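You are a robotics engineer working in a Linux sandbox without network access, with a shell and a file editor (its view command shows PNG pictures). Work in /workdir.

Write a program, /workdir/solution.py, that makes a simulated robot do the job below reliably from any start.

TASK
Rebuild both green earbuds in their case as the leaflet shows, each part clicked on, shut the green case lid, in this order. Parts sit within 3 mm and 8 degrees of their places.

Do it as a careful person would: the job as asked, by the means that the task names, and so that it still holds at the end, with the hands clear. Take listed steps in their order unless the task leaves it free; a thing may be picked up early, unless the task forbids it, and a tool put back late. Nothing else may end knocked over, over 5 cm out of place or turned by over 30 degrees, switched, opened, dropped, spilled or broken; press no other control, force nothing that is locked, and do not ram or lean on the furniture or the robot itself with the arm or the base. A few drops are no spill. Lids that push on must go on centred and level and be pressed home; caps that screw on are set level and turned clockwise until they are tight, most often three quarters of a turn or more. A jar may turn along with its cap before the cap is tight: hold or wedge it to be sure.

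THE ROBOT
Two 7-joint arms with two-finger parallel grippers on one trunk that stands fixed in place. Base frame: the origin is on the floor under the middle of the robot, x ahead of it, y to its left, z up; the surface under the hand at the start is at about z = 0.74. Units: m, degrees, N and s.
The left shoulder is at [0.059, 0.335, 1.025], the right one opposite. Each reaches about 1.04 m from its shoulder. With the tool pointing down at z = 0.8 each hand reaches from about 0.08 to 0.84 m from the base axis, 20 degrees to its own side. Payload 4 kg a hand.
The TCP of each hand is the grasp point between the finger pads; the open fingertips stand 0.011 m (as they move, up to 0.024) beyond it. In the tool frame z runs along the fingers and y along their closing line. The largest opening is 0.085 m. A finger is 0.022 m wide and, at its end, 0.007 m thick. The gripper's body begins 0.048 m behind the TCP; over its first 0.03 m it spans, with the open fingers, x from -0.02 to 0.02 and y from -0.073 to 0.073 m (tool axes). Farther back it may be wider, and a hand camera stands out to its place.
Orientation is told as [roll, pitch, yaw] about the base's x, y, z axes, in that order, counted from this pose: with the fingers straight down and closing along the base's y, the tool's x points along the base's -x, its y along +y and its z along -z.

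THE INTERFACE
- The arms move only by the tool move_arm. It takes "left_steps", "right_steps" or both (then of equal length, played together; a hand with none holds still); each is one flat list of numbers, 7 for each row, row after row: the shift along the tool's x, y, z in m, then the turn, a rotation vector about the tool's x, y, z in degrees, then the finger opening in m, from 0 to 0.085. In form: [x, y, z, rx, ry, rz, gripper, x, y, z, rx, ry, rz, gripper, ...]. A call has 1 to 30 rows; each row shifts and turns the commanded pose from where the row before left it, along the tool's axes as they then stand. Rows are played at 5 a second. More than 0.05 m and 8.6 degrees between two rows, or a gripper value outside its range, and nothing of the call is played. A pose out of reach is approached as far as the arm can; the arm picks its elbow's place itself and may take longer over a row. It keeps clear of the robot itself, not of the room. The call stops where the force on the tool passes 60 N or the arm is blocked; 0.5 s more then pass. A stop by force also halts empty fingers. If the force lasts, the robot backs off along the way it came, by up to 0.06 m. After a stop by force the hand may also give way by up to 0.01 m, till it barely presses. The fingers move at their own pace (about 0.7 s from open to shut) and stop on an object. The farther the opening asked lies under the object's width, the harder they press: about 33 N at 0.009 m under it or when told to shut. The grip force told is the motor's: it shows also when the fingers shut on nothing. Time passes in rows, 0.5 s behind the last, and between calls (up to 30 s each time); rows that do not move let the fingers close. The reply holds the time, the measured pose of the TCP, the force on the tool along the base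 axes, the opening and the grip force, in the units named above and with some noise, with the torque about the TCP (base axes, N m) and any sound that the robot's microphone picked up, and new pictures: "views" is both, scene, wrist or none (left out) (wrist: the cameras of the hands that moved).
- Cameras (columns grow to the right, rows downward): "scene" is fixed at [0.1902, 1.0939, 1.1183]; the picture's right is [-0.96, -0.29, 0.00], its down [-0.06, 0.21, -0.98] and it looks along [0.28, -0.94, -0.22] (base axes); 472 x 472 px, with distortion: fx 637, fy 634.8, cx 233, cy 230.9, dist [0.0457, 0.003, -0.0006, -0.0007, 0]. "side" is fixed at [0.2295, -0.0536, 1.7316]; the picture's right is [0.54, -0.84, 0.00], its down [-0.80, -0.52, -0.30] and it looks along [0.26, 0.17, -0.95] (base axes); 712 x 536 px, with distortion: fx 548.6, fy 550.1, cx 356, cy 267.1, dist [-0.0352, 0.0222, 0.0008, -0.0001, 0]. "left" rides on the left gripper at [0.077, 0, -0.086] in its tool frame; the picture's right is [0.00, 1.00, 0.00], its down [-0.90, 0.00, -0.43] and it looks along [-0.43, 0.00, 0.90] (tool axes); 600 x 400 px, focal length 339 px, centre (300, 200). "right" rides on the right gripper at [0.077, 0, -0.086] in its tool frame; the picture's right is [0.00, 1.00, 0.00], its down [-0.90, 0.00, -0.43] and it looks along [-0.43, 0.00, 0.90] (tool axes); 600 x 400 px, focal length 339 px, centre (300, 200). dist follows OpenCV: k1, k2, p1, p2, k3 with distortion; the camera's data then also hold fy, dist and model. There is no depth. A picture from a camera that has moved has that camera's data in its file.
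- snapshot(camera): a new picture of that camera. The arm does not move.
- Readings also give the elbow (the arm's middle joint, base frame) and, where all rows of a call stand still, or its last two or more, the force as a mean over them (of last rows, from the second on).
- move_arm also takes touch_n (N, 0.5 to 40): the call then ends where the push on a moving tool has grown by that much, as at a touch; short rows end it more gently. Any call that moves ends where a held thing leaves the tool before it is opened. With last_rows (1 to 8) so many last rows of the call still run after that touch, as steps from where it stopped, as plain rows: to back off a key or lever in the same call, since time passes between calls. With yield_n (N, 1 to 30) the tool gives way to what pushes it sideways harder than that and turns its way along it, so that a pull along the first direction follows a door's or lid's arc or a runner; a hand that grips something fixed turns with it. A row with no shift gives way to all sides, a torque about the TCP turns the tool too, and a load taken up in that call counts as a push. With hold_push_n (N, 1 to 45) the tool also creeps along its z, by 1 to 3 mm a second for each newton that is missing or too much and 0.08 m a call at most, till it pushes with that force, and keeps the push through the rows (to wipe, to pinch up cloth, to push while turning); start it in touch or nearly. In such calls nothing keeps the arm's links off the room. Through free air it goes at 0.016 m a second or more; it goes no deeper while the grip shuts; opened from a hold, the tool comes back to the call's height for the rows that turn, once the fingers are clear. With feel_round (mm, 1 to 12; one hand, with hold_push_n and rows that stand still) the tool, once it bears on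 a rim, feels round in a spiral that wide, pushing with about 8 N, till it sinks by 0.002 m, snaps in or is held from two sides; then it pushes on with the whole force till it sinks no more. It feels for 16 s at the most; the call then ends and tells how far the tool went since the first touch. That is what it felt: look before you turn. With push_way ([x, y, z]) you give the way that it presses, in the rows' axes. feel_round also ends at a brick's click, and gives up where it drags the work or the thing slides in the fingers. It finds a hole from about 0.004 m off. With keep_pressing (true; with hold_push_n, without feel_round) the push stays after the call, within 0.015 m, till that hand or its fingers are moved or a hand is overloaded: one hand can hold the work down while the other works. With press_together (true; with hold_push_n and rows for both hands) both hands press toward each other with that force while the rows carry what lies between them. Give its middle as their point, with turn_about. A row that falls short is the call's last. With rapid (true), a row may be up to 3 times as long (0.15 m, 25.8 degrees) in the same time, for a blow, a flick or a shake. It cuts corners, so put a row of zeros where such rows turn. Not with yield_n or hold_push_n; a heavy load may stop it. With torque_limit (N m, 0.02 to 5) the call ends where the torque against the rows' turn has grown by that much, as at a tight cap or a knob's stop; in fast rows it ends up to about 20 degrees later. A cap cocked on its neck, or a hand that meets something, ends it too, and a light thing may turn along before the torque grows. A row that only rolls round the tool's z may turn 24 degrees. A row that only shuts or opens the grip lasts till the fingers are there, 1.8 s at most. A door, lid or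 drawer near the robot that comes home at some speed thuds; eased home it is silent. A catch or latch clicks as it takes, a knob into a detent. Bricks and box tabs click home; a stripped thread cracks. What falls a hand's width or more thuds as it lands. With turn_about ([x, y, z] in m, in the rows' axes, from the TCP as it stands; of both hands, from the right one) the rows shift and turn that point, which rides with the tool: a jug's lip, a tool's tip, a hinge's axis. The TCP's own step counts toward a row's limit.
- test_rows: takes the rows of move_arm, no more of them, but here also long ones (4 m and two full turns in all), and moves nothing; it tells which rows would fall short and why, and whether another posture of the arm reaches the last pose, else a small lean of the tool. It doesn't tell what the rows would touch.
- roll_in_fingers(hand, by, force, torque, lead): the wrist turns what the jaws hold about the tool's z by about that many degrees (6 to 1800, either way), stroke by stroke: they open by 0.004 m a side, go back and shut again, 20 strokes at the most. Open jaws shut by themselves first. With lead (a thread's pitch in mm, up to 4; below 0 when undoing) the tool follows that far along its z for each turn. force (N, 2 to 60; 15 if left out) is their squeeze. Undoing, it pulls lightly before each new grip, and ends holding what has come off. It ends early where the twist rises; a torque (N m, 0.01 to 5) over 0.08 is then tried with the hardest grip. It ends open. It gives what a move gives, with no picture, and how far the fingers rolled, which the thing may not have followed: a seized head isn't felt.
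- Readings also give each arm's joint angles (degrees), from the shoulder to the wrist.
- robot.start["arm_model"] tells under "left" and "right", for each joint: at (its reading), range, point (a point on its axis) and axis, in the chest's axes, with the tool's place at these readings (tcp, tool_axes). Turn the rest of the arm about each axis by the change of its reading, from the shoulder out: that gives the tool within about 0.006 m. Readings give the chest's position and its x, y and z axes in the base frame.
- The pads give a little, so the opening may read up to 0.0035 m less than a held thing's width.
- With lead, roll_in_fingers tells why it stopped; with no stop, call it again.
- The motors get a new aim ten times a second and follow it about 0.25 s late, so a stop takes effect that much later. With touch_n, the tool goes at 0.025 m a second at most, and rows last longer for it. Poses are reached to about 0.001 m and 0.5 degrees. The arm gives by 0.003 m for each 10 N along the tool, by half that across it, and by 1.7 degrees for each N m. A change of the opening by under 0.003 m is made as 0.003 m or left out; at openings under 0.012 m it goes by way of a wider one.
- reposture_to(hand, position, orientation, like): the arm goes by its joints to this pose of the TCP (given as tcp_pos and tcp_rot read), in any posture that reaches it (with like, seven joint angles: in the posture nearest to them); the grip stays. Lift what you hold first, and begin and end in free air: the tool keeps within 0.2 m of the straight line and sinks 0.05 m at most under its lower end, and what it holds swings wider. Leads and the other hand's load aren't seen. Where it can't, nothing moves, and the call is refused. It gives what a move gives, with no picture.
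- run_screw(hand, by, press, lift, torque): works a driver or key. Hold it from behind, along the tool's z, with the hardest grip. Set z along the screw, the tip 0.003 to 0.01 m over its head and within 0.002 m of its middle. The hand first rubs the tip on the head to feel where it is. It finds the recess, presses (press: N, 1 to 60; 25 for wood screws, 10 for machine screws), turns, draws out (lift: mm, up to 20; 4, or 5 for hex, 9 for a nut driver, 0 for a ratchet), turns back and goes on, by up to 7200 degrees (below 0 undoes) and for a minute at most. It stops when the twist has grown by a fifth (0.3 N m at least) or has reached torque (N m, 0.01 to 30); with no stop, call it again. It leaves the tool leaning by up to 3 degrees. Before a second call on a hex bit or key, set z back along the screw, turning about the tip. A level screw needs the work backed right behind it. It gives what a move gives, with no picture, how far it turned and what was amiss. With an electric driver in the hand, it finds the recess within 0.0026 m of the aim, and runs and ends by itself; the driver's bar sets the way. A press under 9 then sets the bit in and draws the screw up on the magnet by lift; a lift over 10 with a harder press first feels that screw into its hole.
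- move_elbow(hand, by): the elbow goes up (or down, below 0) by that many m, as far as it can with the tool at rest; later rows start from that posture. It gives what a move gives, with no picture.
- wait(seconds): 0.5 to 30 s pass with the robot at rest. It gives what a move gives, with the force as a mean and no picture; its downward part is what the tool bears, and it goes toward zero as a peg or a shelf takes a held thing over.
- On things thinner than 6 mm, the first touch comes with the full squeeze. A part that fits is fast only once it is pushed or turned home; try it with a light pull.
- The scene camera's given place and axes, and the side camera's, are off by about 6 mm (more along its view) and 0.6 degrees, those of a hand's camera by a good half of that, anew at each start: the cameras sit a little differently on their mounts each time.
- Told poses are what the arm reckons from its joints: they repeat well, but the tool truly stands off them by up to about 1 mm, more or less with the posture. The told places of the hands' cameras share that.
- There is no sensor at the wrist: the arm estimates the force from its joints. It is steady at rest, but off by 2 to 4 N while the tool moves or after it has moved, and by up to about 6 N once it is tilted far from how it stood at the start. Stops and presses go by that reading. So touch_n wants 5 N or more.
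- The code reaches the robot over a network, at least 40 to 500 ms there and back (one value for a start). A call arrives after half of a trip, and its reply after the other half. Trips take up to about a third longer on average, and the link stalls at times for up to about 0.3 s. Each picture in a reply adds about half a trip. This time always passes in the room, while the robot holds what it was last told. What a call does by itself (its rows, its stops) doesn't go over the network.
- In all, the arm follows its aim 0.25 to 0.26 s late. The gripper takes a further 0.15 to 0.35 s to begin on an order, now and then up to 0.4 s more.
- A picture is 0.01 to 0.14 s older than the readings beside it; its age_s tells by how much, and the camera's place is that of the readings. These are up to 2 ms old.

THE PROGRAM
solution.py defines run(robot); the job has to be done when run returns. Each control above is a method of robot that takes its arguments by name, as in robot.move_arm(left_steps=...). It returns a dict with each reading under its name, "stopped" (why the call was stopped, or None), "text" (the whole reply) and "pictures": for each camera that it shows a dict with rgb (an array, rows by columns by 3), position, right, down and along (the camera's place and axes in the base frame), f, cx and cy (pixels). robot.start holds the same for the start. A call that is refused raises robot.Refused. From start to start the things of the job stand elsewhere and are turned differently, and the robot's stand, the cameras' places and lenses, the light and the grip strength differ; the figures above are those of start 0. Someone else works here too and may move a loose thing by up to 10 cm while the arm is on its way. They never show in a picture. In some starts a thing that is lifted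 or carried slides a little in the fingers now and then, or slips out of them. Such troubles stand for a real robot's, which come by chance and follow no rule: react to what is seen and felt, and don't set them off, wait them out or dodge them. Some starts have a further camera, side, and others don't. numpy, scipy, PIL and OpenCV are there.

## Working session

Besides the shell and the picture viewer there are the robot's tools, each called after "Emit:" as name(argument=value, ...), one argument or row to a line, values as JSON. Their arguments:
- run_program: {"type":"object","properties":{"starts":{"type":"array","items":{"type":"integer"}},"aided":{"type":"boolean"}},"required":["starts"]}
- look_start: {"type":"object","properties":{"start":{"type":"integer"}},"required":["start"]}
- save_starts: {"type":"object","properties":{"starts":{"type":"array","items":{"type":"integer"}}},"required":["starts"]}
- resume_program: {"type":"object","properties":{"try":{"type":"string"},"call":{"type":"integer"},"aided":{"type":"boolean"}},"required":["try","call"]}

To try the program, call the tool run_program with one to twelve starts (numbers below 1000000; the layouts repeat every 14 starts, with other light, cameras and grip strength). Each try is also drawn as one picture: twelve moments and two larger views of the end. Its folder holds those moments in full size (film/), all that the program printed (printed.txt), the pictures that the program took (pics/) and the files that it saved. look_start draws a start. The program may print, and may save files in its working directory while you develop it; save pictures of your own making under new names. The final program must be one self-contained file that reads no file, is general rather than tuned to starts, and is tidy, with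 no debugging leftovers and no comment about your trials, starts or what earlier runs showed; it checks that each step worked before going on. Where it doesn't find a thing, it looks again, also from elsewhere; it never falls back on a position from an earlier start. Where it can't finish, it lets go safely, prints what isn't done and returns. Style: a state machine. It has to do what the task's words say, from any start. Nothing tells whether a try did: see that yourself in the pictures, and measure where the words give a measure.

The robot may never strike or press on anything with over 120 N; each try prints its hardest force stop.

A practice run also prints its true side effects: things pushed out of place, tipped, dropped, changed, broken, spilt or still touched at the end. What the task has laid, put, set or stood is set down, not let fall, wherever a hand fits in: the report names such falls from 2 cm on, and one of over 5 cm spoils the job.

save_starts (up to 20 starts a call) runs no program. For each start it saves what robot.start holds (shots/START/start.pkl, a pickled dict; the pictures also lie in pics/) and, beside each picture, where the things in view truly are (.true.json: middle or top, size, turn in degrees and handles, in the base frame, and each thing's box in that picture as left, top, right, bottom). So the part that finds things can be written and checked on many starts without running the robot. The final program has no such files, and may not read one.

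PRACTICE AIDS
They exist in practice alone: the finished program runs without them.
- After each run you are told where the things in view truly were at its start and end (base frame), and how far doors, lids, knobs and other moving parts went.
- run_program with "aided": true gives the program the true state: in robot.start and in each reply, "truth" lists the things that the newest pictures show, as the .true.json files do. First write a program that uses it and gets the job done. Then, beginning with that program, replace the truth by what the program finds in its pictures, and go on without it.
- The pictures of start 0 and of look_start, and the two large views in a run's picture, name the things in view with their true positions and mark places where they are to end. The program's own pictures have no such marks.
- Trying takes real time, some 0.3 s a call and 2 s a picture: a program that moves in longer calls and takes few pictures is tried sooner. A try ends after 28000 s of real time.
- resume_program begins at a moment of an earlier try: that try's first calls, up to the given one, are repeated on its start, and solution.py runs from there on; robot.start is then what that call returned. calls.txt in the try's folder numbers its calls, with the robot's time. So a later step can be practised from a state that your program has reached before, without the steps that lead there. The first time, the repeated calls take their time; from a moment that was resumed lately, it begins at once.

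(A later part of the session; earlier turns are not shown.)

```bash
cd /workdir; cat > dev/m1.py <<'E'
import numpy as np, cv2, pickle
from scipy.spatial.transform import Rotation as Rot
MM=0.001
DOWN=np.diag([-1.,1.,-1.])
def spin(yaw): return Rot.from_euler('z',yaw,degrees=True).as_matrix()
def attitude(yaw,lean=(0,0)): return Rot.from_rotvec([lean[0],lean[1],0],degrees=True).as_matrix()@spin(yaw)@DOWN
def reach_of(o): return 0.02057-0.05715+np.sqrt(0.05715**2-(o/2-0.0058)**2)+0.004
class Hand:
    def __init__(s,robot,side):
        s.robot,s.side=robot,side; s.sign=1 if side=='left' else -1; s.grip=0.085; s.heard=[]; s.read(robot.start)
    def read(s,r):
        s.r=r; s.p=np.array(r[s.side+'_tcp_pos']); s.R=Rot.from_euler('xyz',r[s.side+'_tcp_rot'],degrees=True).as_matrix()@DOWN
        s.f=np.array(r[s.side+'_wrist_force']); s.o=r[s.side+'_opening']
        if r.get('heard'): s.heard.append(r['heard'])
    def angles(s,R):
        ax=np.cross([0,0,-1],R[:,2]); n=np.linalg.norm(ax); lean=ax[:2]*np.degrees(np.arctan2(n,-R[2,2]))/max(n,1e-12)
        M=attitude(0,lean).T@R; yaw=-np.degrees(np.arctan2(M[1,0],M[0,0]))
        return np.r_[s.sign*((s.sign*yaw+45)%360-45),lean]
    def rows(s,way,step=0.045):
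        p,R=s.p,s.R; out=[]
        for q,Q in way:
            Q=R if Q is None else Q; p0,a,b=p,s.angles(R),s.angles(Q)
            n=int(max(np.linalg.norm(q-p0)/step,(abs(b[0]-a[0])+np.linalg.norm(b[1:]-a[1:]))/8.3))+1
            for t in np.arange(1,n+1)/n:
                c=a+t*(b-a); p1,R1=p0+t*(q-p0),attitude(c[0],c[1:])
                out.append([*(R.T@(p1-p)),*Rot.from_matrix(R.T@R1).as_rotvec(degrees=True)]); p,R=p1,R1
        return out
    def play(s,rows,rest=0,**k):
        rows=list(rows)+[[0]*6]*rest
        while rows:
            ch,rows=rows[:30],rows[30:]; kk={a:b for a,b in k.items() if a!='views' or not rows}
            s.read(s.robot.move_arm(**{s.side+'_steps':[float(v) for row in ch for v in (*row,s.grip)]},**kk))
            if s.r['stopped']: return False
        return True
    def go(s,p,R=None,rest=1,step=0.045,**k): return s.play(s.rows([(np.array(p,float),R)],step),rest,**k)
    def fine(s,p,R=None,tol=0.00025):
        R=s.R if R is None else R; p=np.array(p,float)
        for i in range(5):
            if np.linalg.norm(s.p-p)<tol and Rot.from_matrix(s.R.T@R).magnitude()<0.005: break
            if not s.go(p,R): print('STOP',s.r['stopped'][:80]); break
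    def shift(s,d,step=0.001,rest=0,**k): return s.go(s.p+d,None,rest,step,**k)
    def jaws(s,g):
        s.grip=g; s.play([],1); s.play([],1)
    def look(s): s.play([],1,views='wrist'); return s.r
    def st(s): return f"p={np.round((s.p-s.c0)*1000,1)} f={s.f} o={s.o*1000:.1f} {s.r.get('heard') or ''} {'STOP' if s.r['stopped'] else ''}"
SH={'body':'earbud body','batt':'stick battery','board':'stem board','slid':'stem lid','spk':'earbud speaker','dome':'earbud dome','tip':'soft ear tip'}
def truth(r,kind,near):
    c=[t for t in r['truth'] if t['name']==SH[kind]]
    return min(c,key=lambda t:np.linalg.norm(np.array(t['centre'][:2])-near[:2])) if c else None
def tshow(t,c0): return 'none' if t is None else f"c={np.round((np.array(t['centre'])-c0)*1000)} yaw={t['yaw']} tilt={t['tilt']} z={np.round(np.array(t['foot_top_z'])*1000-740)}"
E
cat > dev/e1.py <<'E'
PICK={4:dict(body=(-101,-172),batt=(36,62),board=(-54,61),slid=(10,155),spk=(-135,-29),dome=(-63,19),tip=(-139,22)),
      12:dict(body=(63,-104),batt=(-36,62),board=(-73,26),slid=(19,127),spk=(-184,-4),dome=(-54,-70),tip=(-74,-131))}
#        width, open, lift of tips, seat x, grip cmd, release
SPEC=dict(body=(9.5,20,1.5,11,4,19),batt=(6,14,2.0,11,2,14),board=(6,14,0.2,11,2,14),slid=(10,18,2,11,4,22),spk=(12,22,3,-11.3,7,20),dome=(18,28,2,-11.3,12,25),tip=(12,22,2,-11.3,9,22))
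def run(robot):
    lid=[t for t in robot.start['truth'] if t['name']=='green case lid'][0]
    c0=np.array([lid['pivot'][0]-0.03,lid['pivot'][1],0.74]); lay=4 if c0[1]>0.05 else 12
    L,Rr=Hand(robot,'left'),Hand(robot,'right'); L.c0=Rr.c0=c0
    Rr.go([0.35,-0.45,1.0]); H=L; H.read(Rr.r)
    for kind,(w,op,lift,sx,cmd,rel) in SPEC.items():
        near=c0+[*np.array(PICK[lay][kind])*MM,0]
        H.grip=op*MM; H.go([*H.p[:2],0.86]); H.go(near+[0,0,0.12],attitude(0)); t=truth(H.look(),kind,near); print(kind,tshow(t,c0))
        p=np.array(t['centre']); yaw=t['yaw']+180
        if kind=='body': p[:2]+=spin(yaw)[:2,0]*0.009
        if kind in('spk','dome','tip'): yaw=0
        yaw=(yaw+20)%360-20
        if kind in('batt','board','slid') and lay==12: yaw=(yaw+180+20)%360-20
        foot=t['foot_top_z'][0]; tip=reach_of(op*MM)
        H.go([*p[:2],0.86],attitude(yaw)); H.fine([*p[:2],foot+tip+0.018],attitude(yaw)); H.fine([*p[:2],foot+tip+0.003],attitude(yaw))
        H.shift([0,0,-0.012],touch_n=6); H.play([],2); z=H.p[2]; print(' touch',round((z-foot-tip)*1000,1),H.st())
        H.fine([*p[:2],z+lift*MM+reach_of(w*MM)-tip],attitude(yaw)); H.jaws(cmd*MM); print(' grip',H.st(),H.r['left_grip_force'])
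        H.go([*H.p[:2],0.82]); t=truth(H.look(),kind,H.p); print(' held',tshow(t,H.p+[0,0,-reach_of(w*MM)]),'o',H.o)
        H.go([*H.p[:2],0.85]); s=c0+[sx*MM,0.0135,0]
        H.go([s[0]-0.01,s[1],0.85],attitude(0)); top={'tip':0.028,'dome':0.022}.get(kind,0.020)
        H.fine([*s[:2],0.74+top+reach_of(w*MM)+lift*MM+0.004],attitude(0)); H.look()
        H.shift([0,0,-0.022],touch_n=5); H.play([],2); print(' contact',H.st(),'tipz',round((H.p[2]-reach_of(w*MM)-0.74)*1000,1))
        H.heard=[]
        for i in range(6):
            if H.heard or H.f[2]>18: break
            H.play([[*(H.R.T@[0.0002,0,-0.0015]),0,0,0]],2); print('  ',H.st())
        print(' pressed',tshow(truth(H.look(),kind,s),c0))
        H.play([[*(H.R.T@[0,0,max(H.f[2]-2,0)/1850]),0,0,0]],1); H.jaws(rel*MM); H.go([*H.p[:2],0.81],step=0.01)
        t=truth(H.look(),kind,s); print(' left',tshow(t,c0),H.heard)
        if not H.heard and kind!='body':
            H.jaws(0.0); H.fine([*s[:2],t['foot_top_z'][1]+0.0246+0.004],attitude(0)); H.shift([0,0,-0.012],touch_n=5); H.play([],2); print(' press',H.st())
            for i in range(9):
                if H.heard or H.f[2]>25: break
                H.play([[*(H.R.T@[0.0002,0,-0.002]),0,0,0]],2); print('  ',H.st())
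            H.go([*s[:2],0.81],step=0.01); H.jaws(0.03); print(' left',tshow(truth(H.look(),kind,s),c0),H.heard)
E
cat dev/m1.py dev/e1.py > solution.py
```

```text
(no output)
```

Emit:
run_program(
  starts=[4,12],
  aided=true,
)

```text
start 4: the program ran to its end; ended at 670 s after 447 calls; force stops 0; side effects: none; picture: runs/009_start4/film.png
truly, at the start (base frame, m): earbud body middle [0.661, -0.15, 0.742], turned 86.0 degrees; earbud body middle [0.457, -0.092, 0.746], turned -18.0 degrees; stick battery middle [0.594, 0.142, 0.746], turned -105.0 degrees; stem board middle [0.504, 0.141, 0.745], turned -70.0 degrees; stem lid middle [0.568, 0.235, 0.747], turned -111.0 degrees; earbud speaker middle [0.624, 0.139, 0.747], turned 4.0 degrees; earbud dome middle [0.495, 0.099, 0.751], turned 70.0 degrees; soft ear tip middle [0.455, 0.054, 0.748], turned -99.0 degrees; stick battery middle [0.539, 0.018, 0.748], turned -64.0 degrees; stem board middle [0.519, -0.024, 0.747], turned -102.0 degrees; stem lid middle [0.581, -0.043, 0.747], turned -99.0 degrees; earbud speaker middle [0.423, 0.051, 0.743], turned 140.0 degrees; earbud dome middle [0.47, 0.015, 0.751], turned 121.0 degrees; soft ear tip middle [0.419, 0.102, 0.744], turned -80.0 degrees; green case lid middle [0.611, 0.08, 0.777], turned to 106.0 degrees (shut 0.0, open 106.0); purple wide plug middle [0.531, -0.268, 0.744], turned -90.0 degrees
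truly, at the end (base frame, m): earbud body middle [0.661, -0.15, 0.742], turned 86.0 degrees; earbud body middle [0.457, -0.092, 0.747], turned -18.0 degrees; stick battery middle [0.594, 0.142, 0.746], turned -105.0 degrees; stem board middle [0.504, 0.141, 0.745], turned -70.0 degrees; stem lid middle [0.569, 0.235, 0.747], turned -111.0 degrees; earbud speaker middle [0.624, 0.139, 0.747], turned 4.0 degrees; earbud dome middle [0.551, 0.089, 0.759], turned 79.0 degrees; soft ear tip middle [0.455, 0.054, 0.748], turned -99.0 degrees; stick battery middle [0.539, 0.018, 0.748], turned -64.0 degrees; stem board middle [0.519, -0.024, 0.747], turned -102.0 degrees; stem lid middle [0.581, -0.043, 0.747], turned -99.0 degrees; earbud speaker middle [0.551, 0.089, 0.753], turned 147.0 degrees; earbud dome middle [0.47, 0.015, 0.751], turned 121.0 degrees; soft ear tip middle [0.546, 0.11, 0.752], turned 58.0 degrees; green case lid middle [0.612, 0.076, 0.779], turned to 106.0 degrees (shut 0.0, open 106.0); green earbud case middle [0.559, 0.074, 0.751], turned -90.0 degrees
truly, parts that move: green case lid turns from 0 (shut) to 106 (open) degrees: 106 at the start, 104.3 to 106 on the way, 106 at the end
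145.0 tilt=11 z=[10. 19.] []
dome c=[-63.  19.  11.] yaw=70.0 tilt=0 z=[ 4. 17.]
 touch 0.1 p=[-63.4  18.6  28.1] f=[-0.7 -0.9  0.6] o=26.7  
 grip p=[-62.9  19.4  31.9] f=[ 1.3 -1.5  4.1] o=15.9   16.0
 held c=[ 0. -0.  4.] yaw=76.0 tilt=0 z=[50. 63.] o 0.0159
 contact p=[-10.6  13.1  44.5] f=[ 1.3 -0.5 -0.6] o=15.9   tipz 20.0
   p=[-10.7  13.1  44.2] f=[ 0.4 -0.2  2.4] o=15.9  
   p=[-10.5  12.8  44. ] f=[ 0.4 -0.3  3.8] o=15.9  
   p=[-10.1  12.8  43.7] f=[-0.5 -1.   5.4] o=15.9  
   p=[-10.1  13.1  41.9] f=[ 0.1 -0.7  4.6] o=15.9  
   p=[-9.6 13.2 41.6] f=[-0.3 -0.3  7.3] o=15.9  
   p=[-9.2 13.1 41.4] f=[-0.6 -0.1  9.1] o=15.9  
 pressed c=[-8. 13. 20.] yaw=76.0 tilt=0 z=[13. 27.]
 left c=[-10.  11.  19.] yaw=77.0 tilt=13 z=[11. 28.] []
 press p=[-11.9  13.7  50.2] f=[ 1.6 -0.6  0.6] o=0.0  
   p=[-10.5  13.4  49.8] f=[1.6 0.6 3.9] o=0.0  
   p=[-10.2  13.3  49.5] f=[1.1 1.3 6.8] o=0.0  
   p=[-9.9 13.2 49.2] f=[ 0.1  2.1 10.2] o=0.0  
   p=[-10.   13.4  49.1] f=[-0.2  1.7 12.3] o=0.0  
   p=[-9.6 12.8 49. ] f=[-1.4  3.  16.2] o=0.0  
   p=[-9.5 12.7 49. ] f=[-2.4  2.9 19.3] o=0.0  
   p=[-9.1 12.4 48.9] f=[-4.3  2.8 22.1] o=0.0  
   p=[-8.7 12.1 48.8] f=[-4.6  2.9 25. ] o=0.0  
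   p=[-8.2 11.9 48.8] f=[-5.1  2.9 27.9] o=0.0  
 left c=[-8.  9. 19.] yaw=78.0 tilt=3 z=[12. 26.] []
tip c=[-139.   22.    4.] yaw=-80.0 tilt=0 z=[0. 8.]
 touch -0.1 p=[-139.2   22.5   24.2] f=[0.1 0.7 2. ] o=21.9  
 grip p=[-140.    22.5   27.5] f=[-0.2  0.1  2. ] o=8.4   9.0
 held c=[1. 0. 3.] yaw=-76.0 tilt=14 z=[51. 62.] o 0.0084
 contact p=[-11.4  14.4  53.2] f=[ 0.6 -0.1  0.2] o=8.4   tipz 28.6
   p=[-11.2  14.   53. ] f=[0.1 0.2 3.5] o=8.4  
   p=[-10.8  13.6  52.9] f=[-0.2  0.4  5.3] o=8.4  
   p=[-10.3  13.2  52.8] f=[-0.9  0.4  7.1] o=8.4  
   p=[-9.9 13.2 52.5] f=[-0.9  0.3  9.4] o=8.4  
   p=[-9.4 13.1 52.2] f=[-1.4  0.5 11.4] o=8.7  
   p=[-8.6 12.6 51.6] f=[-1.9  0.7 13.3] o=8.7  
 pressed c=[-8. 12. 30.] yaw=-76.0 tilt=11 z=[25. 35.]
 left c=[-12.  30.  12.] yaw=58.0 tilt=143 z=[ 4. 21.] []
 press p=[-11.3  13.8  49.6] f=[ 1.1 -1.4  0.6] o=0.0  
   p=[-10.7  13.   49.2] f=[ 0.6 -1.1  4.4] o=0.0  
   p=[-10.4  12.7  49.1] f=[-0.6 -0.3  7.8] o=0.0  
   p=[-10.2  12.5  49. ] f=[-1.8  0.4 11.4] o=0.0  
   p=[-10.2  12.7  49.3] f=[-3.5  0.1 14.9] o=0.0  
   p=[-10.2  12.6  49.2] f=[-4.5  0.5 18.5] o=0.0  
   p=[-10.2  12.5  49.1] f=[-5.4  1.2 22.1] o=0.0  
   p=[-10.1  12.3  49.1] f=[-6.8  1.8 25.4] o=0.0  
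 left c=[-12.  30.  12.] yaw=58.0 tilt=145 z=[ 4. 20.] []

start 12: the program ran to its end; ended at 667 s after 450 calls; force stops 0; side effects: none; picture: runs/009_start12/film.png
truly, at the start (base frame, m): earbud body middle [0.621, -0.124, 0.746], turned -54.0 degrees; earbud body middle [0.653, 0.215, 0.742], turned -178.0 degrees; stick battery middle [0.522, 0.042, 0.746], turned -65.0 degrees; stem board middle [0.485, 0.006, 0.745], turned -115.0 degrees; stem lid middle [0.577, 0.107, 0.747], turned -65.0 degrees; earbud speaker middle [0.657, 0.083, 0.743], turned 101.0 degrees; earbud dome middle [0.504, -0.09, 0.751], turned -19.0 degrees; soft ear tip middle [0.484, -0.151, 0.748], turned 130.0 degrees; stick battery middle [0.549, -0.092, 0.748], turned -117.0 degrees; stem board middle [0.576, -0.102, 0.746], turned -89.0 degrees; stem lid middle [0.585, -0.179, 0.747], turned -90.0 degrees; earbud speaker middle [0.374, -0.024, 0.743], turned 80.0 degrees; earbud dome middle [0.622, 0.133, 0.751], turned -169.0 degrees; soft ear tip middle [0.656, -0.252, 0.744], turned -7.0 degrees; green case lid middle [0.611, -0.02, 0.777], turned to 106.0 degrees (shut 0.0, open 106.0); green earbud case middle [0.558, -0.02, 0.748], turned -90.0 degrees
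truly, at the end (base frame, m): earbud body middle [0.62, -0.124, 0.747], turned -56.0 degrees; earbud body middle [0.653, 0.215, 0.742], turned -178.0 degrees; stick battery middle [0.522, 0.042, 0.746], turned -65.0 degrees; stem board middle [0.485, 0.006, 0.745], turned -114.0 degrees; stem lid middle [0.577, 0.107, 0.747], turned -65.0 degrees; earbud speaker middle [0.657, 0.083, 0.743], turned 101.0 degrees; earbud dome middle [0.548, -0.007, 0.758], turned -9.0 degrees; soft ear tip middle [0.484, -0.151, 0.748], turned 130.0 degrees; stick battery middle [0.549, -0.092, 0.748], turned -117.0 degrees; stem board middle [0.576, -0.102, 0.746], turned -89.0 degrees; stem lid middle [0.585, -0.179, 0.747], turned -90.0 degrees; earbud speaker middle [0.549, -0.007, 0.752], turned 80.0 degrees; earbud dome middle [0.622, 0.133, 0.751], turned -169.0 degrees; soft ear tip middle [0.656, -0.252, 0.744], turned -7.0 degrees; green case lid middle [0.612, -0.02, 0.778], turned to 105.3 degrees (shut 0.0, open 106.0); green earbud case middle [0.559, -0.021, 0.749], turned -90.0 degrees
truly, parts that move: green case lid turns from 0 (shut) to 106 (open) degrees: 106 at the start, 102.4 to 106 on the way, 105.3 at the end
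70.  11.] yaw=-19.0 tilt=0 z=[ 4. 17.]
 touch -0.1 p=[-54.1 -70.1  27.9] f=[-0.4 -1.6 -0.6] o=26.8  
 grip p=[-54.1 -70.6  32.2] f=[-3.2 -0.8  3.9] o=16.4   15.7
 held c=[ 0. -1.  2.] yaw=-11.0 tilt=0 z=[50. 63.] o 0.016
 contact p=[-11.2  13.1  40.8] f=[-2.1  0.6  0.4] o=16.0   tipz 16.3
   p=[-11.1  13.   40.6] f=[-2.2  0.6  1.8] o=16.0  
   p=[-11.1  13.   40.5] f=[-3.4  1.4  5.5] o=16.0  
   p=[-11.   13.   40.5] f=[-4.7  1.3  7.2] o=16.0  
   p=[-11.   12.9  40.5] f=[-5.8  2.1 10.4] o=16.0  
   p=[-11.   12.9  40.4] f=[-6.4  2.4 12. ] o=16.0  
   p=[-10.9  12.9  40.4] f=[-6.7  3.7 14.8] o=16.0  
 pressed c=[-11.  12.  19.] yaw=-11.0 tilt=0 z=[12. 25.]
 left c=[-11.  12.  19.] yaw=-11.0 tilt=2 z=[12. 26.] []
 press p=[-11.7  14.4  49.3] f=[-0.7 -0.7 -1.6] o=0.0  
   p=[-10.7  13.2  48.9] f=[-0.8  0.2  1.8] o=0.0  
   p=[-10.8  12.9  48.6] f=[-2.  -0.5  4.4] o=0.0  
   p=[-10.4  12.7  48.5] f=[-2.1  0.2  7.4] o=0.0  
   p=[-9.9 12.5 48.5] f=[-2.3  0.6  9.1] o=0.0  
   p=[-9.  12.  48.4] f=[-3.1  1.8 13.8] o=0.0  
   p=[-8.7 11.8 48.4] f=[-3.7  2.3 15.4] o=0.0  
   p=[-8.6 11.8 48.3] f=[-4.7  3.1 18.5] o=0.0  
   p=[-8.1 11.5 48.7] f=[-5.1  3.3 21. ] o=0.0  
   p=[-8.  11.3 48.6] f=[-5.8  3.2 23.7] o=0.0  
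 left c=[-9. 11. 19.] yaw=-12.0 tilt=2 z=[12. 26.] []
tip c=[ -74. -131.    8.] yaw=130.0 tilt=0 z=[ 4. 12.]
 touch 7.0 p=[ -74.2 -131.8   35.3] f=[-1.5 -1.9  0.7] o=22.0  
 grip p=[ -73.8 -130.6   37.3] f=[-0.6 -0.5 -2.3] o=10.0   0.0
 held c=[ -1.  -0. -48.] yaw=130.0 tilt=0 z=[ 4. 12.] o 0.01
 contact p=[-11.5  13.1  44.3] f=[ 0.2 -1.3  0.8] o=10.0   tipz 19.7
   p=[-11.8  13.8  43.9] f=[-0.4  0.   3.7] o=10.0  
   p=[-11.4  12.8  44.5] f=[-0.7  0.  -0.6] o=14.0  STOP
   p=[-10.9  12.2  43.6] f=[ 1.1 -1.7  2.3] o=8.4  
   p=[-10.9  12.4  43.4] f=[ 0.5 -0.9  4.1] o=8.4  
   p=[-10.7  12.2  43.2] f=[-0.3 -0.3  7.1] o=8.4  
   p=[-10.9  12.1  42.8] f=[-1.1  0.3  9. ] o=8.4  
 pressed c=[ -74. -131.    8.] yaw=130.0 tilt=0 z=[ 4. 12.]
 left c=[ -74. -131.    8.] yaw=130.0 tilt=0 z=[ 4. 12.] []
 press p=[-10.4  12.9  47.9] f=[-2.4 -0.2  4.7] o=0.0  
   p=[-10.1  12.8  47.8] f=[-3.4  1.3  8.3] o=0.0  
   p=[-10.   12.9  47.6] f=[-4.8  1.6 11.6] o=0.0  
   p=[-9.8 12.9 47.6] f=[-6.1  2.9 13.2] o=0.0  
   p=[-9.7 12.9 47.6] f=[-7.3  3.7 16.4] o=0.0  
   p=[-9.6 12.9 47.5] f=[-8.2  4.6 19.6] o=0.0  
   p=[-9.3 12.7 47.6] f=[-9.2  5.4 22.8] o=0.0  
   p=[-9.3 12.7 47.6] f=[-10.4   6.2  26.1] o=0.0  
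 left c=[ -74. -131.    8.] yaw=130.0 tilt=0 z=[ 4. 12.] []
```

```bash
cd /workdir; grep -v '^   p' runs/009_start4/printed.txt | head -44 | cut -c1-130
```

```text
body c=[-101. -172.    6.] yaw=-18.0 tilt=0 z=[4. 9.]
 touch -0.2 p=[-109.4 -169.6   28.2] f=[0.1 1.2 0.8] o=20.1  
 grip p=[-109.1 -169.1   32. ] f=[0.9 0.1 3.1] o=0.0   1.1
 held c=[  9.  -4. -46.] yaw=-18.0 tilt=0 z=[4. 9.] o 0.0039
 contact p=[11.1 13.1 35.8] f=[ 0.6 -0.7  0.5] o=3.9   tipz 11.2
 pressed c=[-101. -172.    7.] yaw=-18.0 tilt=0 z=[4. 9.]
 left c=[-101. -172.    7.] yaw=-18.0 tilt=0 z=[4. 9.] []
batt c=[36. 62.  6.] yaw=-105.0 tilt=0 z=[4. 8.]
 touch 2.1 p=[35.6 62.9 30.7] f=[ 0.8 -1.6 -0.4] o=14.1  
 grip p=[35.9 62.  32. ] f=[ 0.2 -1.6  0.9] o=2.1   0.0
 held c=[  0.  -0. -49.] yaw=-105.0 tilt=0 z=[4. 8.] o 0.0021
 contact p=[11.5 13.5 35.9] f=[ 0.5 -1.4  0.5] o=1.5   tipz 11.4
 pressed c=[36. 62.  6.] yaw=-105.0 tilt=0 z=[4. 8.]
 left c=[36. 62.  6.] yaw=-105.0 tilt=0 z=[4. 8.] []
 press p=[11.3 13.  35.3] f=[ 0.3 -2.   2.4] o=0.0  
 left c=[36. 62.  6.] yaw=-105.0 tilt=0 z=[4. 8.] []
board c=[-54.  61.   5.] yaw=-70.0 tilt=0 z=[4. 6.]
 touch -0.4 p=[-53.3  61.1  28.2] f=[ 1.1 -0.7  0.9] o=14.1  
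 grip p=[-53.9  61.2  29.6] f=[-1.1  0.6  4. ] o=0.0   31.6
 held c=[  1.   0. -49.] yaw=-70.0 tilt=0 z=[4. 6.] o 0.0021
 contact p=[10.7 13.3 36.1] f=[ 1.  -1.4  1.1] o=2.1   tipz 11.6
 pressed c=[-54.  61.   5.] yaw=-70.0 tilt=0 z=[4. 6.]
 left c=[-54.  61.   5.] yaw=-70.0 tilt=0 z=[4. 6.] []
 press p=[ 9.2 14.3 36.1] f=[ 1.8 -0.5  3.3] o=0.0  
 left c=[-54.  61.   5.] yaw=-70.0 tilt=0 z=[4. 6.] []
slid c=[ 10. 155.   7.] yaw=-111.0 tilt=0 z=[4. 9.]
 touch 0.0 p=[ 10.2 155.   28.5] f=[0.5 0.6 1.7] o=18.0  
 grip p=[ 10.7 154.4  33.8] f=[0.3 0.  1.1] o=3.9  STOP 0.1
 held c=[  1.   0. -48.] yaw=-111.0 tilt=0 z=[4. 9.] o 0.0039
 contact p=[11.2 13.4 34.6] f=[ 0.5 -0.6  1.2] o=3.9   tipz 10.0
 pressed c=[  23. -123.    7.] yaw=-99.0 tilt=0 z=[4. 9.]
 left c=[  23. -123.    7.] yaw=-99.0 tilt=0 z=[4. 9.] []
 press p=[11.8 13.9 36.2] f=[-1.2  0.5  1.1] o=0.0  
 left c=[  23. -123.    7.] yaw=-99.0 tilt=0 z=[4. 9.] []
spk c=[-135.  -29.    3.] yaw=140.0 tilt=0 z=[0. 6.]
 touch -0.1 p=[-135.   -29.5   24.2] f=[ 1.   0.5 -0.1] o=21.9  
 grip p=[-135.   -29.1   27.5] f=[ 2.1 -0.6 -0.2] o=12.3   20.9
 held c=[1. 0. 0.] yaw=141.0 tilt=2 z=[52. 59.] o 0.0123
 contact p=[-11.3  13.5  39.9] f=[ 0.5 -0.4 -0.1] o=12.3   tipz 15.3
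 pressed c=[-10.  12.  14.] yaw=144.0 tilt=8 z=[10. 18.]
 left c=[-10.  12.  14.] yaw=145.0 tilt=11 z=[10. 19.] []
 press p=[-11.2  14.2  41.8] f=[ 0.  -0.1  0.5] o=0.0  
 left c=[-10.  12.  14.] yaw=145.0 tilt=11 z=[10. 19.] []
dome c=[-63.  19.  11.] yaw=70.0 tilt=0 z=[ 4. 17.]
```

```bash
cd /workdir; ls runs/009_start4 | head; sed -n 1,32p runs/009_start4/calls.txt | cut -c1-330
```

```text
calls.txt
film
film.png
pics
printed.txt
solution.py
1 2.9 s move_arm
2 4.8 s move_arm
3 7.6 s move_arm
4 8.7 s move_arm
5 14.0 s move_arm
6 15.5 s move_arm
7 16.7 s move_arm
8 18.0 s move_arm
9 19.3 s move_arm
10 20.6 s move_arm
11 21.9 s move_arm
12 23.1 s move_arm
13 25.6 s move_arm
14 26.8 s move_arm
15 28.1 s move_arm
16 29.4 s move_arm
17 30.7 s move_arm
18 32.0 s move_arm
19 33.2 s move_arm
20 34.7 s move_arm
21 35.8 s move_arm
22 37.2 s move_arm
23 38.3 s move_arm
24 39.8 s move_arm
25 44.9 s move_arm
26 46.4 s move_arm
27 47.6 s move_arm
28 48.9 s move_arm
29 50.2 s move_arm
30 51.5 s move_arm
31 52.6 s move_arm
32 56.8 s move_arm
```

```bash
cd /workdir; cat > dev/e2.py <<'E'
def run(robot):
    c0=np.array([0.558,0.08,0.74])
    L,Rr=Hand(robot,'left'),Hand(robot,'right'); L.c0=Rr.c0=c0
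    Rr.go([0.35,-0.45,1.0]); H=L; H.read(Rr.r)
    log=open('log.txt','w')
    orig=H.play
    def play(rows,rest=0,**k):
        d=H.R@np.sum(np.array(rows)[:,:3],0)*1000 if len(rows) else 0
        ok=orig(rows,rest,**k); print(np.round(d,1),len(rows),rest,H.grip,'->',H.st(),H.r['left_tcp_rot'],H.r['left_grip_force'],(H.r['stopped'] or '')[:70],file=log); return ok
    H.play=play
    p=c0+[0.010,0.155,0]; yaw=69; op=18; foot=0.744; tip=reach_of(op*MM); H.grip=op*MM
    H.go([*p[:2],0.86],attitude(yaw)); H.fine([*p[:2],foot+tip+0.018],attitude(yaw)); H.fine([*p[:2],foot+tip+0.003],attitude(yaw))
    H.shift([0,0,-0.012],touch_n=6); print(H.r['text'],file=log); H.play([],2); z=H.p[2]
    H.fine([*p[:2],z+2*MM],attitude(yaw)); H.jaws(4*MM); print(H.r['text'],file=log)
    H.go([*p[:2],0.82]); H.look()
    for i in range(3):
        for d in (0.0003,0.0006,0.001,0.002):
            H.play([[d*(i==0),d*(i==1),d*(i==2),0,0,0]],1); H.play([],3)
            H.play([[-d*(i==0),-d*(i==1),-d*(i==2),0,0,0]],1)
E
cat dev/m1.py dev/e2.py > solution.py
```

```text
(no output)
```

Emit:
run_program(
  starts=[4],
  aided=true,
)

```text
start 4: the program ran to its end; ended at 84 s after 59 calls; force stops 0; side effects: none; picture: runs/010_start4/film.png
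truly, at the start (base frame, m): earbud body middle [0.661, -0.15, 0.742], turned 86.0 degrees; earbud body middle [0.457, -0.092, 0.746], turned -18.0 degrees; stick battery middle [0.594, 0.142, 0.746], turned -105.0 degrees; stem board middle [0.504, 0.141, 0.745], turned -70.0 degrees; stem lid middle [0.568, 0.235, 0.747], turned -111.0 degrees; earbud speaker middle [0.624, 0.139, 0.747], turned 4.0 degrees; earbud dome middle [0.495, 0.099, 0.751], turned 70.0 degrees; soft ear tip middle [0.455, 0.054, 0.748], turned -99.0 degrees; stick battery middle [0.539, 0.018, 0.748], turned -64.0 degrees; stem board middle [0.519, -0.024, 0.747], turned -102.0 degrees; stem lid middle [0.581, -0.043, 0.747], turned -99.0 degrees; earbud speaker middle [0.423, 0.051, 0.743], turned 140.0 degrees; earbud dome middle [0.47, 0.015, 0.751], turned 121.0 degrees; soft ear tip middle [0.419, 0.102, 0.744], turned -80.0 degrees; green case lid middle [0.611, 0.08, 0.777], turned to 106.0 degrees (shut 0.0, open 106.0); purple wide plug middle [0.531, -0.268, 0.744], turned -90.0 degrees
truly, at the end (base frame, m): earbud body middle [0.661, -0.15, 0.742], turned 86.0 degrees; earbud body middle [0.457, -0.092, 0.746], turned -18.0 degrees; stick battery middle [0.594, 0.142, 0.746], turned -105.0 degrees; stem board middle [0.504, 0.141, 0.745], turned -70.0 degrees; stem lid middle [0.569, 0.235, 0.747], turned -110.0 degrees; earbud speaker middle [0.624, 0.139, 0.747], turned 4.0 degrees; earbud dome middle [0.495, 0.099, 0.751], turned 70.0 degrees; soft ear tip middle [0.455, 0.054, 0.748], turned -99.0 degrees; stick battery middle [0.539, 0.018, 0.748], turned -64.0 degrees; stem board middle [0.519, -0.024, 0.747], turned -102.0 degrees; stem lid middle [0.581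, -0.043, 0.747], turned -99.0 degrees; earbud speaker middle [0.423, 0.051, 0.743], turned 140.0 degrees; earbud dome middle [0.47, 0.015, 0.751], turned 121.0 degrees; soft ear tip middle [0.419, 0.102, 0.744], turned -80.0 degrees; green case lid middle [0.611, 0.08, 0.777], turned to 106.0 degrees (shut 0.0, open 106.0); green earbud case middle [0.558, 0.08, 0.748], turned -90.0 degrees
truly, parts that move: green case lid turns from 0 (shut) to 106 (open) degrees: 106 at the start, 106 to 106 on the way, 106 at the end
```

```bash
cd /workdir; cut -c1-170 runs/010_start4/log.txt | grep -v '^right\|^chest\|elbow\|moment\|angles'
```

```text
[  64.8  -23.6 -162.8] 9 1 0.018000000000000002 -> p=[ 10.5 154.8 119.8] f=[ 1.   0.3 -0.2] o=18.0   [0.1, 0.0, 68.8] 0.1 
[ -0.5   0.2 -73.3] 2 1 0.018000000000000002 -> p=[  9.2 154.7  46. ] f=[ 1.1  0.5 -0.2] o=18.0   [0.1, -0.1, 69.2] 0.0 
[0.8 0.3 0.5] 1 1 0.018000000000000002 -> p=[ 10.7 155.4  46.8] f=[0.5 1.1 0.7] o=18.0   [0.0, 0.0, 69.2] 0.0 
[-0.7 -0.4 -0.3] 1 1 0.018000000000000002 -> p=[  9.5 155.   46.9] f=[0.9 1.2 0.5] o=18.0   [-0.4, 0.3, 68.7] 0.2 
[ 0.5  0.  -0.4] 1 1 0.018000000000000002 -> p=[ 10.2 154.4  46.1] f=[0.3 0.7 0. ] o=18.0   [0.3, -0.2, 69.1] 0.1 
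[-0.2  0.6  0.4] 1 1 0.018000000000000002 -> p=[ 10.2 155.8  46.9] f=[ 0.9  0.2 -0.9] o=18.0   [-0.1, 0.1, 69.1] 0.1 
[ -0.2  -0.8 -15.4] 1 1 0.018000000000000002 -> p=[ 10.5 154.6  31.3] f=[-0.4 -0.3  0.8] o=18.0   [-0.1, 0.1, 69.1] 0.1 
[-0.5  0.4  0.2] 1 1 0.018000000000000002 -> p=[  9.2 155.1  31.9] f=[-0.2 -0.5  1. ] o=18.0   [0.1, -0.2, 68.8] 0.0 
[ 0.8 -0.1 -0.4] 1 1 0.018000000000000002 -> p=[ 10.6 154.7  30.7] f=[0.1 0.1 0.7] o=18.0   [0.1, -0.1, 68.8] 0.1 
[-0.6  0.3  0.8] 1 1 0.018000000000000002 -> p=[  9.9 155.6  32.6] f=[ 0.9 -0.3  0.1] o=18.0   [-0.2, 0.1, 69.1] 0.1 
[ 0.1 -0.6 -1.1] 1 1 0.018000000000000002 -> p=[ 10.3 154.9  31.3] f=[ 0.9  0.5 -0.1] o=18.0   [-0.1, 0.1, 69.1] 0.0 
[  0.   0. -12.] 13 0 0.018000000000000002 -> p=[  9.4 154.3  28.3] f=[-0.9  0.7  2. ] o=18.0  STOP [-0.1, 0.0, 69.2] 0.4 stopped in row 8 (left hand): the force on the t
time: 21.3
left_tcp_pos: [0.5674, 0.2343, 0.7683]
left_tcp_rot: [-0.1, 0.0, 69.2]
left_wrist_force: [-0.9, 0.7, 2.0]
left_opening: 0.018
left_grip_force: 0.4
left joints allow a turn about the tool's z of: [120.0, -320.0]
stopped in row 8 (left hand): the force on the tool changed by as much as was asked; the commanded pose now lies on the row's line, as far along as the tool got
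0 0 2 0.018000000000000002 -> p=[  9.3 154.8  28.3] f=[0.  0.1 1.3] o=18.0   [-0.1, 0.1, 69.1] 0.1 
[0.7 0.2 2. ] 1 1 0.018000000000000002 -> p=[ 10.5 155.   30.5] f=[0.3 0.1 0.4] o=18.0   [0.2, -0.3, 69.1] 0.0 
[-0.5 -0.  -0.2] 1 1 0.018000000000000002 -> p=[ 10.5 154.7  30.2] f=[ 0.9 -0.5  0.7] o=18.0   [-0.2, 0.1, 69.1] 0.0 
[-0.5  0.3  0.1] 1 1 0.018000000000000002 -> p=[  8.9 155.2  30. ] f=[ 0.8 -0.7  0.9] o=18.0   [-0.1, 0.1, 68.6] 0.0 
[ 1.1 -0.2  0.3] 1 1 0.018000000000000002 -> p=[ 10.3 154.7  29.9] f=[ 1.1 -0.9 -0.1] o=18.0   [0.3, -0.3, 69.1] 0.0 
[-0.3  0.3  0.4] 1 1 0.018000000000000002 -> p=[ 10.4 154.9  31.4] f=[-0.1 -0.4  0.2] o=18.0   [0.2, 0.4, 69.1] 0.0 
0 0 1 0.004 -> p=[ 11.1 154.8  33.5] f=[-0.1 -0.6  5.2] o=0.3   [-0.1, 0.3, 69.1] 1.0 
0 0 1 0.004 -> p=[ 11.1 154.8  33.4] f=[ 0.  -0.7  5. ] o=0.0   [-0.1, 0.3, 69.1] 0.9 
time: 31.8
left_tcp_pos: [0.5691, 0.2348, 0.7734]
left_tcp_rot: [-0.1, 0.3, 69.1]
left_wrist_force: [0.0, -0.7, 5.0]
left_mean force: [0.09, -0.61, 5.07]
left_opening: 0.0
left_grip_force: 0.9
left joints allow a turn about the tool's z of: [120.0, -320.0]
[-1.1  0.2 46.6] 2 1 0.004 -> p=[  9.  155.3  77.5] f=[ 2.2  0.5 -0.4] o=3.9   [0.0, 0.4, 69.1] 0.0 
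0 0 1 0.004 -> p=[  8.9 155.2  77.2] f=[ 2.1  0.4 -0.3] o=3.9   [0.1, 0.4, 69.1] 0.2 
[-0.1 -0.3  0. ] 1 1 0.004 -> p=[  9.  155.2  77.2] f=[ 2.1  0.6 -0.3] o=3.9   [0.0, 0.4, 69.1] 0.0 
0 0 3 0.004 -> p=[  8.9 155.2  77.2] f=[ 2.2  0.5 -0.4] o=3.9   [0.0, 0.4, 69.1] 0.0 
[ 0.1  0.3 -0. ] 1 1 0.004 -> p=[  9.  155.2  77.2] f=[ 2.1  0.5 -0.3] o=3.9   [0.0, 0.4, 69.1] 0.0 
[-0.2 -0.6  0. ] 1 1 0.004 -> p=[  9.  155.2  77.2] f=[ 2.2  0.5 -0.4] o=3.9   [0.0, 0.4, 69.1] 0.0 
0 0 3 0.004 -> p=[  8.9 155.2  77.2] f=[ 2.1  0.5 -0.4] o=3.9   [0.0, 0.4, 69.1] 0.0 
[ 0.2  0.6 -0. ] 1 1 0.004 -> p=[  9.  155.2  77.2] f=[ 2.1  0.5 -0.4] o=3.9   [0.0, 0.4, 69.1] 0.1 
[-0.4 -0.9  0. ] 1 1 0.004 -> p=[  8.9 155.2  77.2] f=[ 2.1  0.5 -0.5] o=3.9   [0.0, 0.4, 69.1] 0.1 
0 0 3 0.004 -> p=[  8.9 155.2  77.2] f=[ 2.1  0.4 -0.3] o=3.9   [0.0, 0.4, 69.1] 0.0 
[ 0.4  0.9 -0. ] 1 1 0.004 -> p=[  8.9 155.2  77.2] f=[ 2.1  0.5 -0.4] o=3.9   [0.0, 0.4, 69.1] 0.0 
[-0.7 -1.9  0. ] 1 1 0.004 -> p=[  8.6 153.6  77.4] f=[1.6 0.8 0. ] o=3.9   [0.0, 0.4, 69.1] 0.0 
0 0 3 0.004 -> p=[  8.7 153.7  77.4] f=[ 1.6  0.8 -0.1] o=3.9   [0.0, 0.4, 69.1] 0.3 
[ 0.7  1.9 -0. ] 1 1 0.004 -> p=[  9.1 155.2  77.3] f=[1.8 0.1 0. ] o=3.9   [0.0, 0.4, 69.1] 0.0 
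[-0.3  0.1 -0. ] 1 1 0.004 -> p=[  9.1 155.1  77.2] f=[1.7 0.1 0. ] o=3.9   [0.0, 0.4, 69.1] 0.1 
0 0 3 0.004 -> p=[  9.1 155.1  77.2] f=[1.7 0.1 0. ] o=3.9   [0.0, 0.4, 69.1] 0.0 
[ 0.3 -0.1  0. ] 1 1 0.004 -> p=[  9.1 155.1  77.2] f=[1.6 0.1 0. ] o=3.9   [0.0, 0.4, 69.1] 0.1 
[-0.6  0.2 -0. ] 1 1 0.004 -> p=[  9.1 155.1  77.2] f=[ 1.7  0.1 -0.1] o=3.9   [0.0, 0.4, 69.1] 0.0 
0 0 3 0.004 -> p=[  9.1 155.1  77.2] f=[1.7 0.1 0. ] o=3.9   [0.0, 0.4, 69.1] 0.0 
[ 0.6 -0.2  0. ] 1 1 0.004 -> p=[  9.1 155.1  77.2] f=[1.8 0.1 0.1] o=3.9   [0.0, 0.4, 69.1] 0.1 
[-0.9  0.4 -0. ] 1 1 0.004 -> p=[  8.5 156.   77.2] f=[ 1.2  0.1 -0.5] o=3.9   [0.0, 0.4, 69.1] 0.1 
0 0 3 0.004 -> p=[  8.6 155.9  77.2] f=[ 1.2  0.1 -0.5] o=3.9   [0.0, 0.4, 69.1] 0.1 
[ 0.9 -0.4  0. ] 1 1 0.004 -> p=[  9.1 155.1  77.2] f=[1.1 0.2 0. ] o=3.9   [0.0, 0.4, 69.1] 0.0 
[-1.9  0.7 -0. ] 1 1 0.004 -> p=[  7.8 155.6  77.3] f=[ 0.9 -0.1 -0.1] o=3.9   [0.0, 0.4, 69.1] 0.1 
0 0 3 0.004 -> p=[  7.9 155.6  77.3] f=[ 0.9  0.  -0.1] o=3.9   [0.0, 0.4, 69.1] 0.0 
[ 1.9 -0.7  0. ] 1 1 0.004 -> p=[  9.3 155.2  77.3] f=[ 1.1 -0.3 -1. ] o=3.9   [0.0, 0.4, 69.1] 0.0 
[-0.  -0.  -0.3] 1 1 0.004 -> p=[  9.3 155.3  77.3] f=[ 1.  -0.3 -1. ] o=3.9   [0.0, 0.4, 69.1] 0.1 
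0 0 3 0.004 -> p=[  9.3 155.2  77.3] f=[ 1.  -0.3 -0.9] o=3.9   [0.0, 0.4, 69.1] 0.0 
[0.  0.  0.3] 1 1 0.004 -> p=[  9.3 155.3  77.3] f=[ 1.  -0.3 -1. ] o=3.9   [0.0, 0.4, 69.1] 0.0 
[-0.  -0.  -0.6] 1 1 0.004 -> p=[  9.3 155.2  77.3] f=[ 1.1 -0.3 -0.9] o=3.9   [0.0, 0.4, 69.1] 0.1 
0 0 3 0.004 -> p=[  9.3 155.2  77.3] f=[ 1.  -0.3 -1. ] o=3.9   [0.0, 0.4, 69.1] 0.1 
[0.  0.  0.6] 1 1 0.004 -> p=[  9.3 155.2  77.3] f=[ 1.1 -0.3 -1. ] o=3.9   [0.0, 0.4, 69.1] 0.3 
[-0. -0. -1.] 1 1 0.004 -> p=[  9.  155.2  76.3] f=[ 0.8  0.1 -0.8] o=3.9   [0.1, 0.4, 69.1] 0.1 
0 0 3 0.004 -> p=[  9.1 155.2  76.4] f=[ 0.8  0.1 -0.8] o=3.9   [0.0, 0.4, 69.1] 0.0 
[0. 0. 1.] 1 1 0.004 -> p=[  9.1 155.3  77.3] f=[ 0.3  0.2 -0.8] o=3.9   [0.0, 0.4, 69.1] 0.1 
[-0. -0. -2.] 1 1 0.004 -> p=[  9.1 155.2  75.1] f=[-0.1  0.1 -0.4] o=3.9   [0.1, 0.4, 69.1] 0.1 
0 0 3 0.004 -> p=[  9.2 155.2  75.3] f=[-0.1  0.1 -0.4] o=3.9   [0.0, 0.4, 69.1] 0.0 
[0. 0. 2.] 1 1 0.004 -> p=[  9.3 155.1  77.5] f=[ 0.4 -0.1 -0.9] o=3.9   [0.0, 0.4, 69.1] 0.0 
```

```bash
cd /workdir; cat > dev/e2.py <<'E'
def run(robot):
    c0=np.array([0.558,0.08,0.74])
    L,Rr=Hand(robot,'left'),Hand(robot,'right'); L.c0=Rr.c0=c0
    Rr.go([0.35,-0.45,1.0]); H=L; H.read(Rr.r)
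    log=open('log.txt','w')
    def W(a): return [[0,0,0,0,0,a],[0,0,0,0,0,-a]]
    rng=np.random.default_rng(0); H.grip=0.02
    for a,rest in ((1.2,1),(3,1),(1.2,3)):
      for k in range(3):
        p=c0+[rng.uniform(-.15,0),rng.uniform(-.1,.15),0.06]; R=attitude(rng.uniform(0,200))
        out=[]
        for i in range(4):
            H.play(H.rows([(p,R)])+W(a),rest); out.append(str(np.round((H.p-p)*1000,1))+str(np.round(H.angles(H.R)-H.angles(R),1)))
        print(a,rest,*out,file=log)
    for d in (0.0003,0.0006):
      for i in range(3):
        out=[]
        for k in range(4):
            q=H.p; H.play([[d*(i==0),d*(i==1),d*(i==2),0,0,0]]+W(1.2),2); out.append(np.round(H.R.T@(H.p-q)*1000,1))
        print(d,i,*out,file=log)
E
cat dev/m1.py dev/e2.py > solution.py
```

```text
(no output)
```

Emit:
run_program(
  starts=[4],
  aided=true,
)

```text
start 4: the program ran to its end; ended at 134 s after 61 calls; force stops 0; side effects: none; picture: runs/011_start4/film.png
truly, at the start (base frame, m): earbud body middle [0.661, -0.15, 0.742], turned 86.0 degrees; earbud body middle [0.457, -0.092, 0.746], turned -18.0 degrees; stick battery middle [0.594, 0.142, 0.746], turned -105.0 degrees; stem board middle [0.504, 0.141, 0.745], turned -70.0 degrees; stem lid middle [0.568, 0.235, 0.747], turned -111.0 degrees; earbud speaker middle [0.624, 0.139, 0.747], turned 4.0 degrees; earbud dome middle [0.495, 0.099, 0.751], turned 70.0 degrees; soft ear tip middle [0.455, 0.054, 0.748], turned -99.0 degrees; stick battery middle [0.539, 0.018, 0.748], turned -64.0 degrees; stem board middle [0.519, -0.024, 0.747], turned -102.0 degrees; stem lid middle [0.581, -0.043, 0.747], turned -99.0 degrees; earbud speaker middle [0.423, 0.051, 0.743], turned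 140.0 degrees; earbud dome middle [0.47, 0.015, 0.751], turned 121.0 degrees; soft ear tip middle [0.419, 0.102, 0.744], turned -80.0 degrees; green case lid middle [0.611, 0.08, 0.777], turned to 106.0 degrees (shut 0.0, open 106.0); purple wide plug middle [0.531, -0.268, 0.744], turned -90.0 degrees
truly, at the end (base frame, m): earbud body middle [0.661, -0.15, 0.742], turned 86.0 degrees; earbud body middle [0.457, -0.092, 0.746], turned -18.0 degrees; stick battery middle [0.594, 0.142, 0.746], turned -105.0 degrees; stem board middle [0.504, 0.141, 0.745], turned -70.0 degrees; stem lid middle [0.568, 0.235, 0.747], turned -111.0 degrees; earbud speaker middle [0.624, 0.139, 0.747], turned 4.0 degrees; earbud dome middle [0.495, 0.099, 0.751], turned 70.0 degrees; soft ear tip middle [0.455, 0.054, 0.748], turned -99.0 degrees; stick battery middle [0.539, 0.018, 0.748], turned -64.0 degrees; stem board middle [0.519, -0.024, 0.747], turned -102.0 degrees; stem lid middle [0.581, -0.043, 0.747], turned -99.0 degrees; earbud speaker middle [0.423, 0.051, 0.743], turned 140.0 degrees; earbud dome middle [0.47, 0.015, 0.751], turned 121.0 degrees; soft ear tip middle [0.419, 0.102, 0.744], turned -80.0 degrees; green case lid middle [0.611, 0.08, 0.777], turned to 106.0 degrees (shut 0.0, open 106.0); green earbud case middle [0.558, 0.08, 0.748], turned -90.0 degrees
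truly, parts that move: green case lid turns from 0 (shut) to 106 (open) degrees: 106 at the start, 106 to 106 on the way, 106 at the end
```

```bash
cd /workdir; cut -c1-170 runs/011_start4/log.txt
```

```text
1.2 1 [ 0.1 -0.3 -0.2][ 0.   0.  -0.1] [-0.7  0.2  0.4][-0.1  0.  -0.1] [ 0.9 -0.2  0.7][ 0.  -0.1  0.2] [-0.3  0.6 -0.5][-0.1  0.  -0.2]
1.2 1 [-0.4 -1.1  0.2][0.1 0.1 0.4] [-0.2  0.6 -0.6][ 0.   0.  -0.1] [ 0.  -0.   0.3][0. 0. 0.] [ 0.  -0.   0.3][-0.1  0.   0. ]
1.2 1 [ 0.  -0.4 -0.3][-0.1  0.1  0. ] [ 0.1 -0.4  0.6][-0.1  0.  -0.1] [-0.3  0.6 -0.4][-0.   0.1 -0.1] [ 1.1 -0.4 -0.1][ 0.1 -0.1  0.3]
3 1 [-0.1  0.6  0. ][-0.  -0.4 -0.2] [-1.1  0.2  0.4][0.1 0.1 0.1] [ 0.   0.  -0.4][0.1 0.1 0.1] [ 0.  -0.7  0.5][ 0.1  0.2 -0.3]
3 1 [0.4 0.2 0.5][ 0.2 -0.1  0.2] [-0.   0.3  0.3][-0.3  0.  -0.1] [ 0.4  0.4 -0.8][-0.   0.  -0.1] [-0.3 -0.4  0.9][ 0.2 -0.1  0.2]
3 1 [ 0.2  0.4 -0.2][ 0.   0.1 -0.2] [-0.4 -0.4 -0.2][-0.1 -0.2  0.3] [0.5 0.2 0. ][ 0.1  0.  -0.1] [ 0.5 -0.1  0.2][-0.2  0.1 -0.2]
1.2 3 [ 0.   0.1 -0.2][ 0.1 -0.2  0.2] [-0.4 -0.6 -0.1][-0.2  0.4 -0.1] [ 0.2  0.4 -0.2][ 0.  -0.2  0.2] [-0.2 -0.1  0.1][-0.1  0.  -0.3]
1.2 3 [-0.1 -0.3  0.2][ 0.4 -0.1 -0.1] [ 0.1 -0.2  0.3][-0.   0.2  0. ] [-0.  0.  0.][-0.   0.   0.3] [-0.2  0.   0.1][-0.1 -0.1 -0.2]
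1.2 3 [ 0.4  0.3 -0.2][-0.2 -0.2  0.2] [-0.4 -0.2  0.3][ 0.5  0.  -0.3] [ 0.6  0.5 -0.5][-0.1  0.2  0.3] [-0.1 -0.4  0.7][-0.1 -0.3 -0. ]
0.0003 0 [ 0.7 -0.2  0.4] [-0.1 -0.   0. ] [ 0.3 -0.1 -0. ] [ 0.  -0.1  0.1]
0.0003 1 [ 0.2  0.4 -0.1] [ 0.1  0.  -0.4] [0.1 0.4 0.2] [ 0.  -0.   0.1]
0.0003 2 [-0.1 -0.   0.1] [0.2 0.6 1.2] [ 0.   0.  -0.2] [ 0.  -0.1  0.1]
0.0006 0 [ 0.3 -0.1 -0. ] [0.9 0.  0. ] [-0.1  0.1  0. ] [ 1.3 -0.5 -0.2]
0.0006 1 [-0.7  0.9  0. ] [0.1 0.5 0.1] [ 0.3  0.7 -0.1] [-0.   0.9 -0.1]
0.0006 2 [-0.   0.1  1.3] [-0.1 -0.   0. ] [0.3 0.2 1.3] [0. 0. 0.]
```

```bash
cd /workdir; cat > dev/e2.py <<'E'
def run(robot):
    c0=np.array([0.558,0.08,0.74])
    L,Rr=Hand(robot,'left'),Hand(robot,'right'); L.c0=Rr.c0=c0
    Rr.go([0.35,-0.45,1.0]); H=L; H.read(Rr.r)
    log=open('log.txt','w')
    rng=np.random.default_rng(0); H.grip=0.02
    for k in range(2):
      p=c0+[rng.uniform(-.15,0),rng.uniform(-.1,.15),0.06]; R=attitude(rng.uniform(0,200)); H.go(p,R,2); H.play([[0,0,-.01,0,0,0],[0,0,.01,0,0,0]],2); p=H.p
      for d in (0.0012,0.0025,0.005,0.012):
        out=[]
        for ax in (0,1,2):
          for sg in (1,-1):
            v=np.zeros(6); v[ax]=sg*d
            H.play([v,v*0,-v],2); out.append(str(np.round(H.R.T@(H.p-p)*1000,1)))
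        print(d,*out,file=log)
      for d in (0.7,1.5):
        out=[]
        for ax in (3,4):
          for sg in (1,-1):
            v=np.zeros(6); v[ax]=sg*d
            H.play([v,v*0,-v],2); out.append(str(np.round(H.R.T@(H.p-p)*1000,1))+str(np.round(H.angles(H.R)-H.angles(R),1)))
        print(d,*out,file=log)
      out=[]
      for i in range(8):
          H.play([[0.0002,0,-0.003,0,0,0],[0,0,0.003,0,0,0]],2); out.append(str(np.round(H.R.T@(H.p-p)*1000,1)))
      print(*out,file=log)
E
cat dev/m1.py dev/e2.py > solution.py
```

```text
(no output)
```

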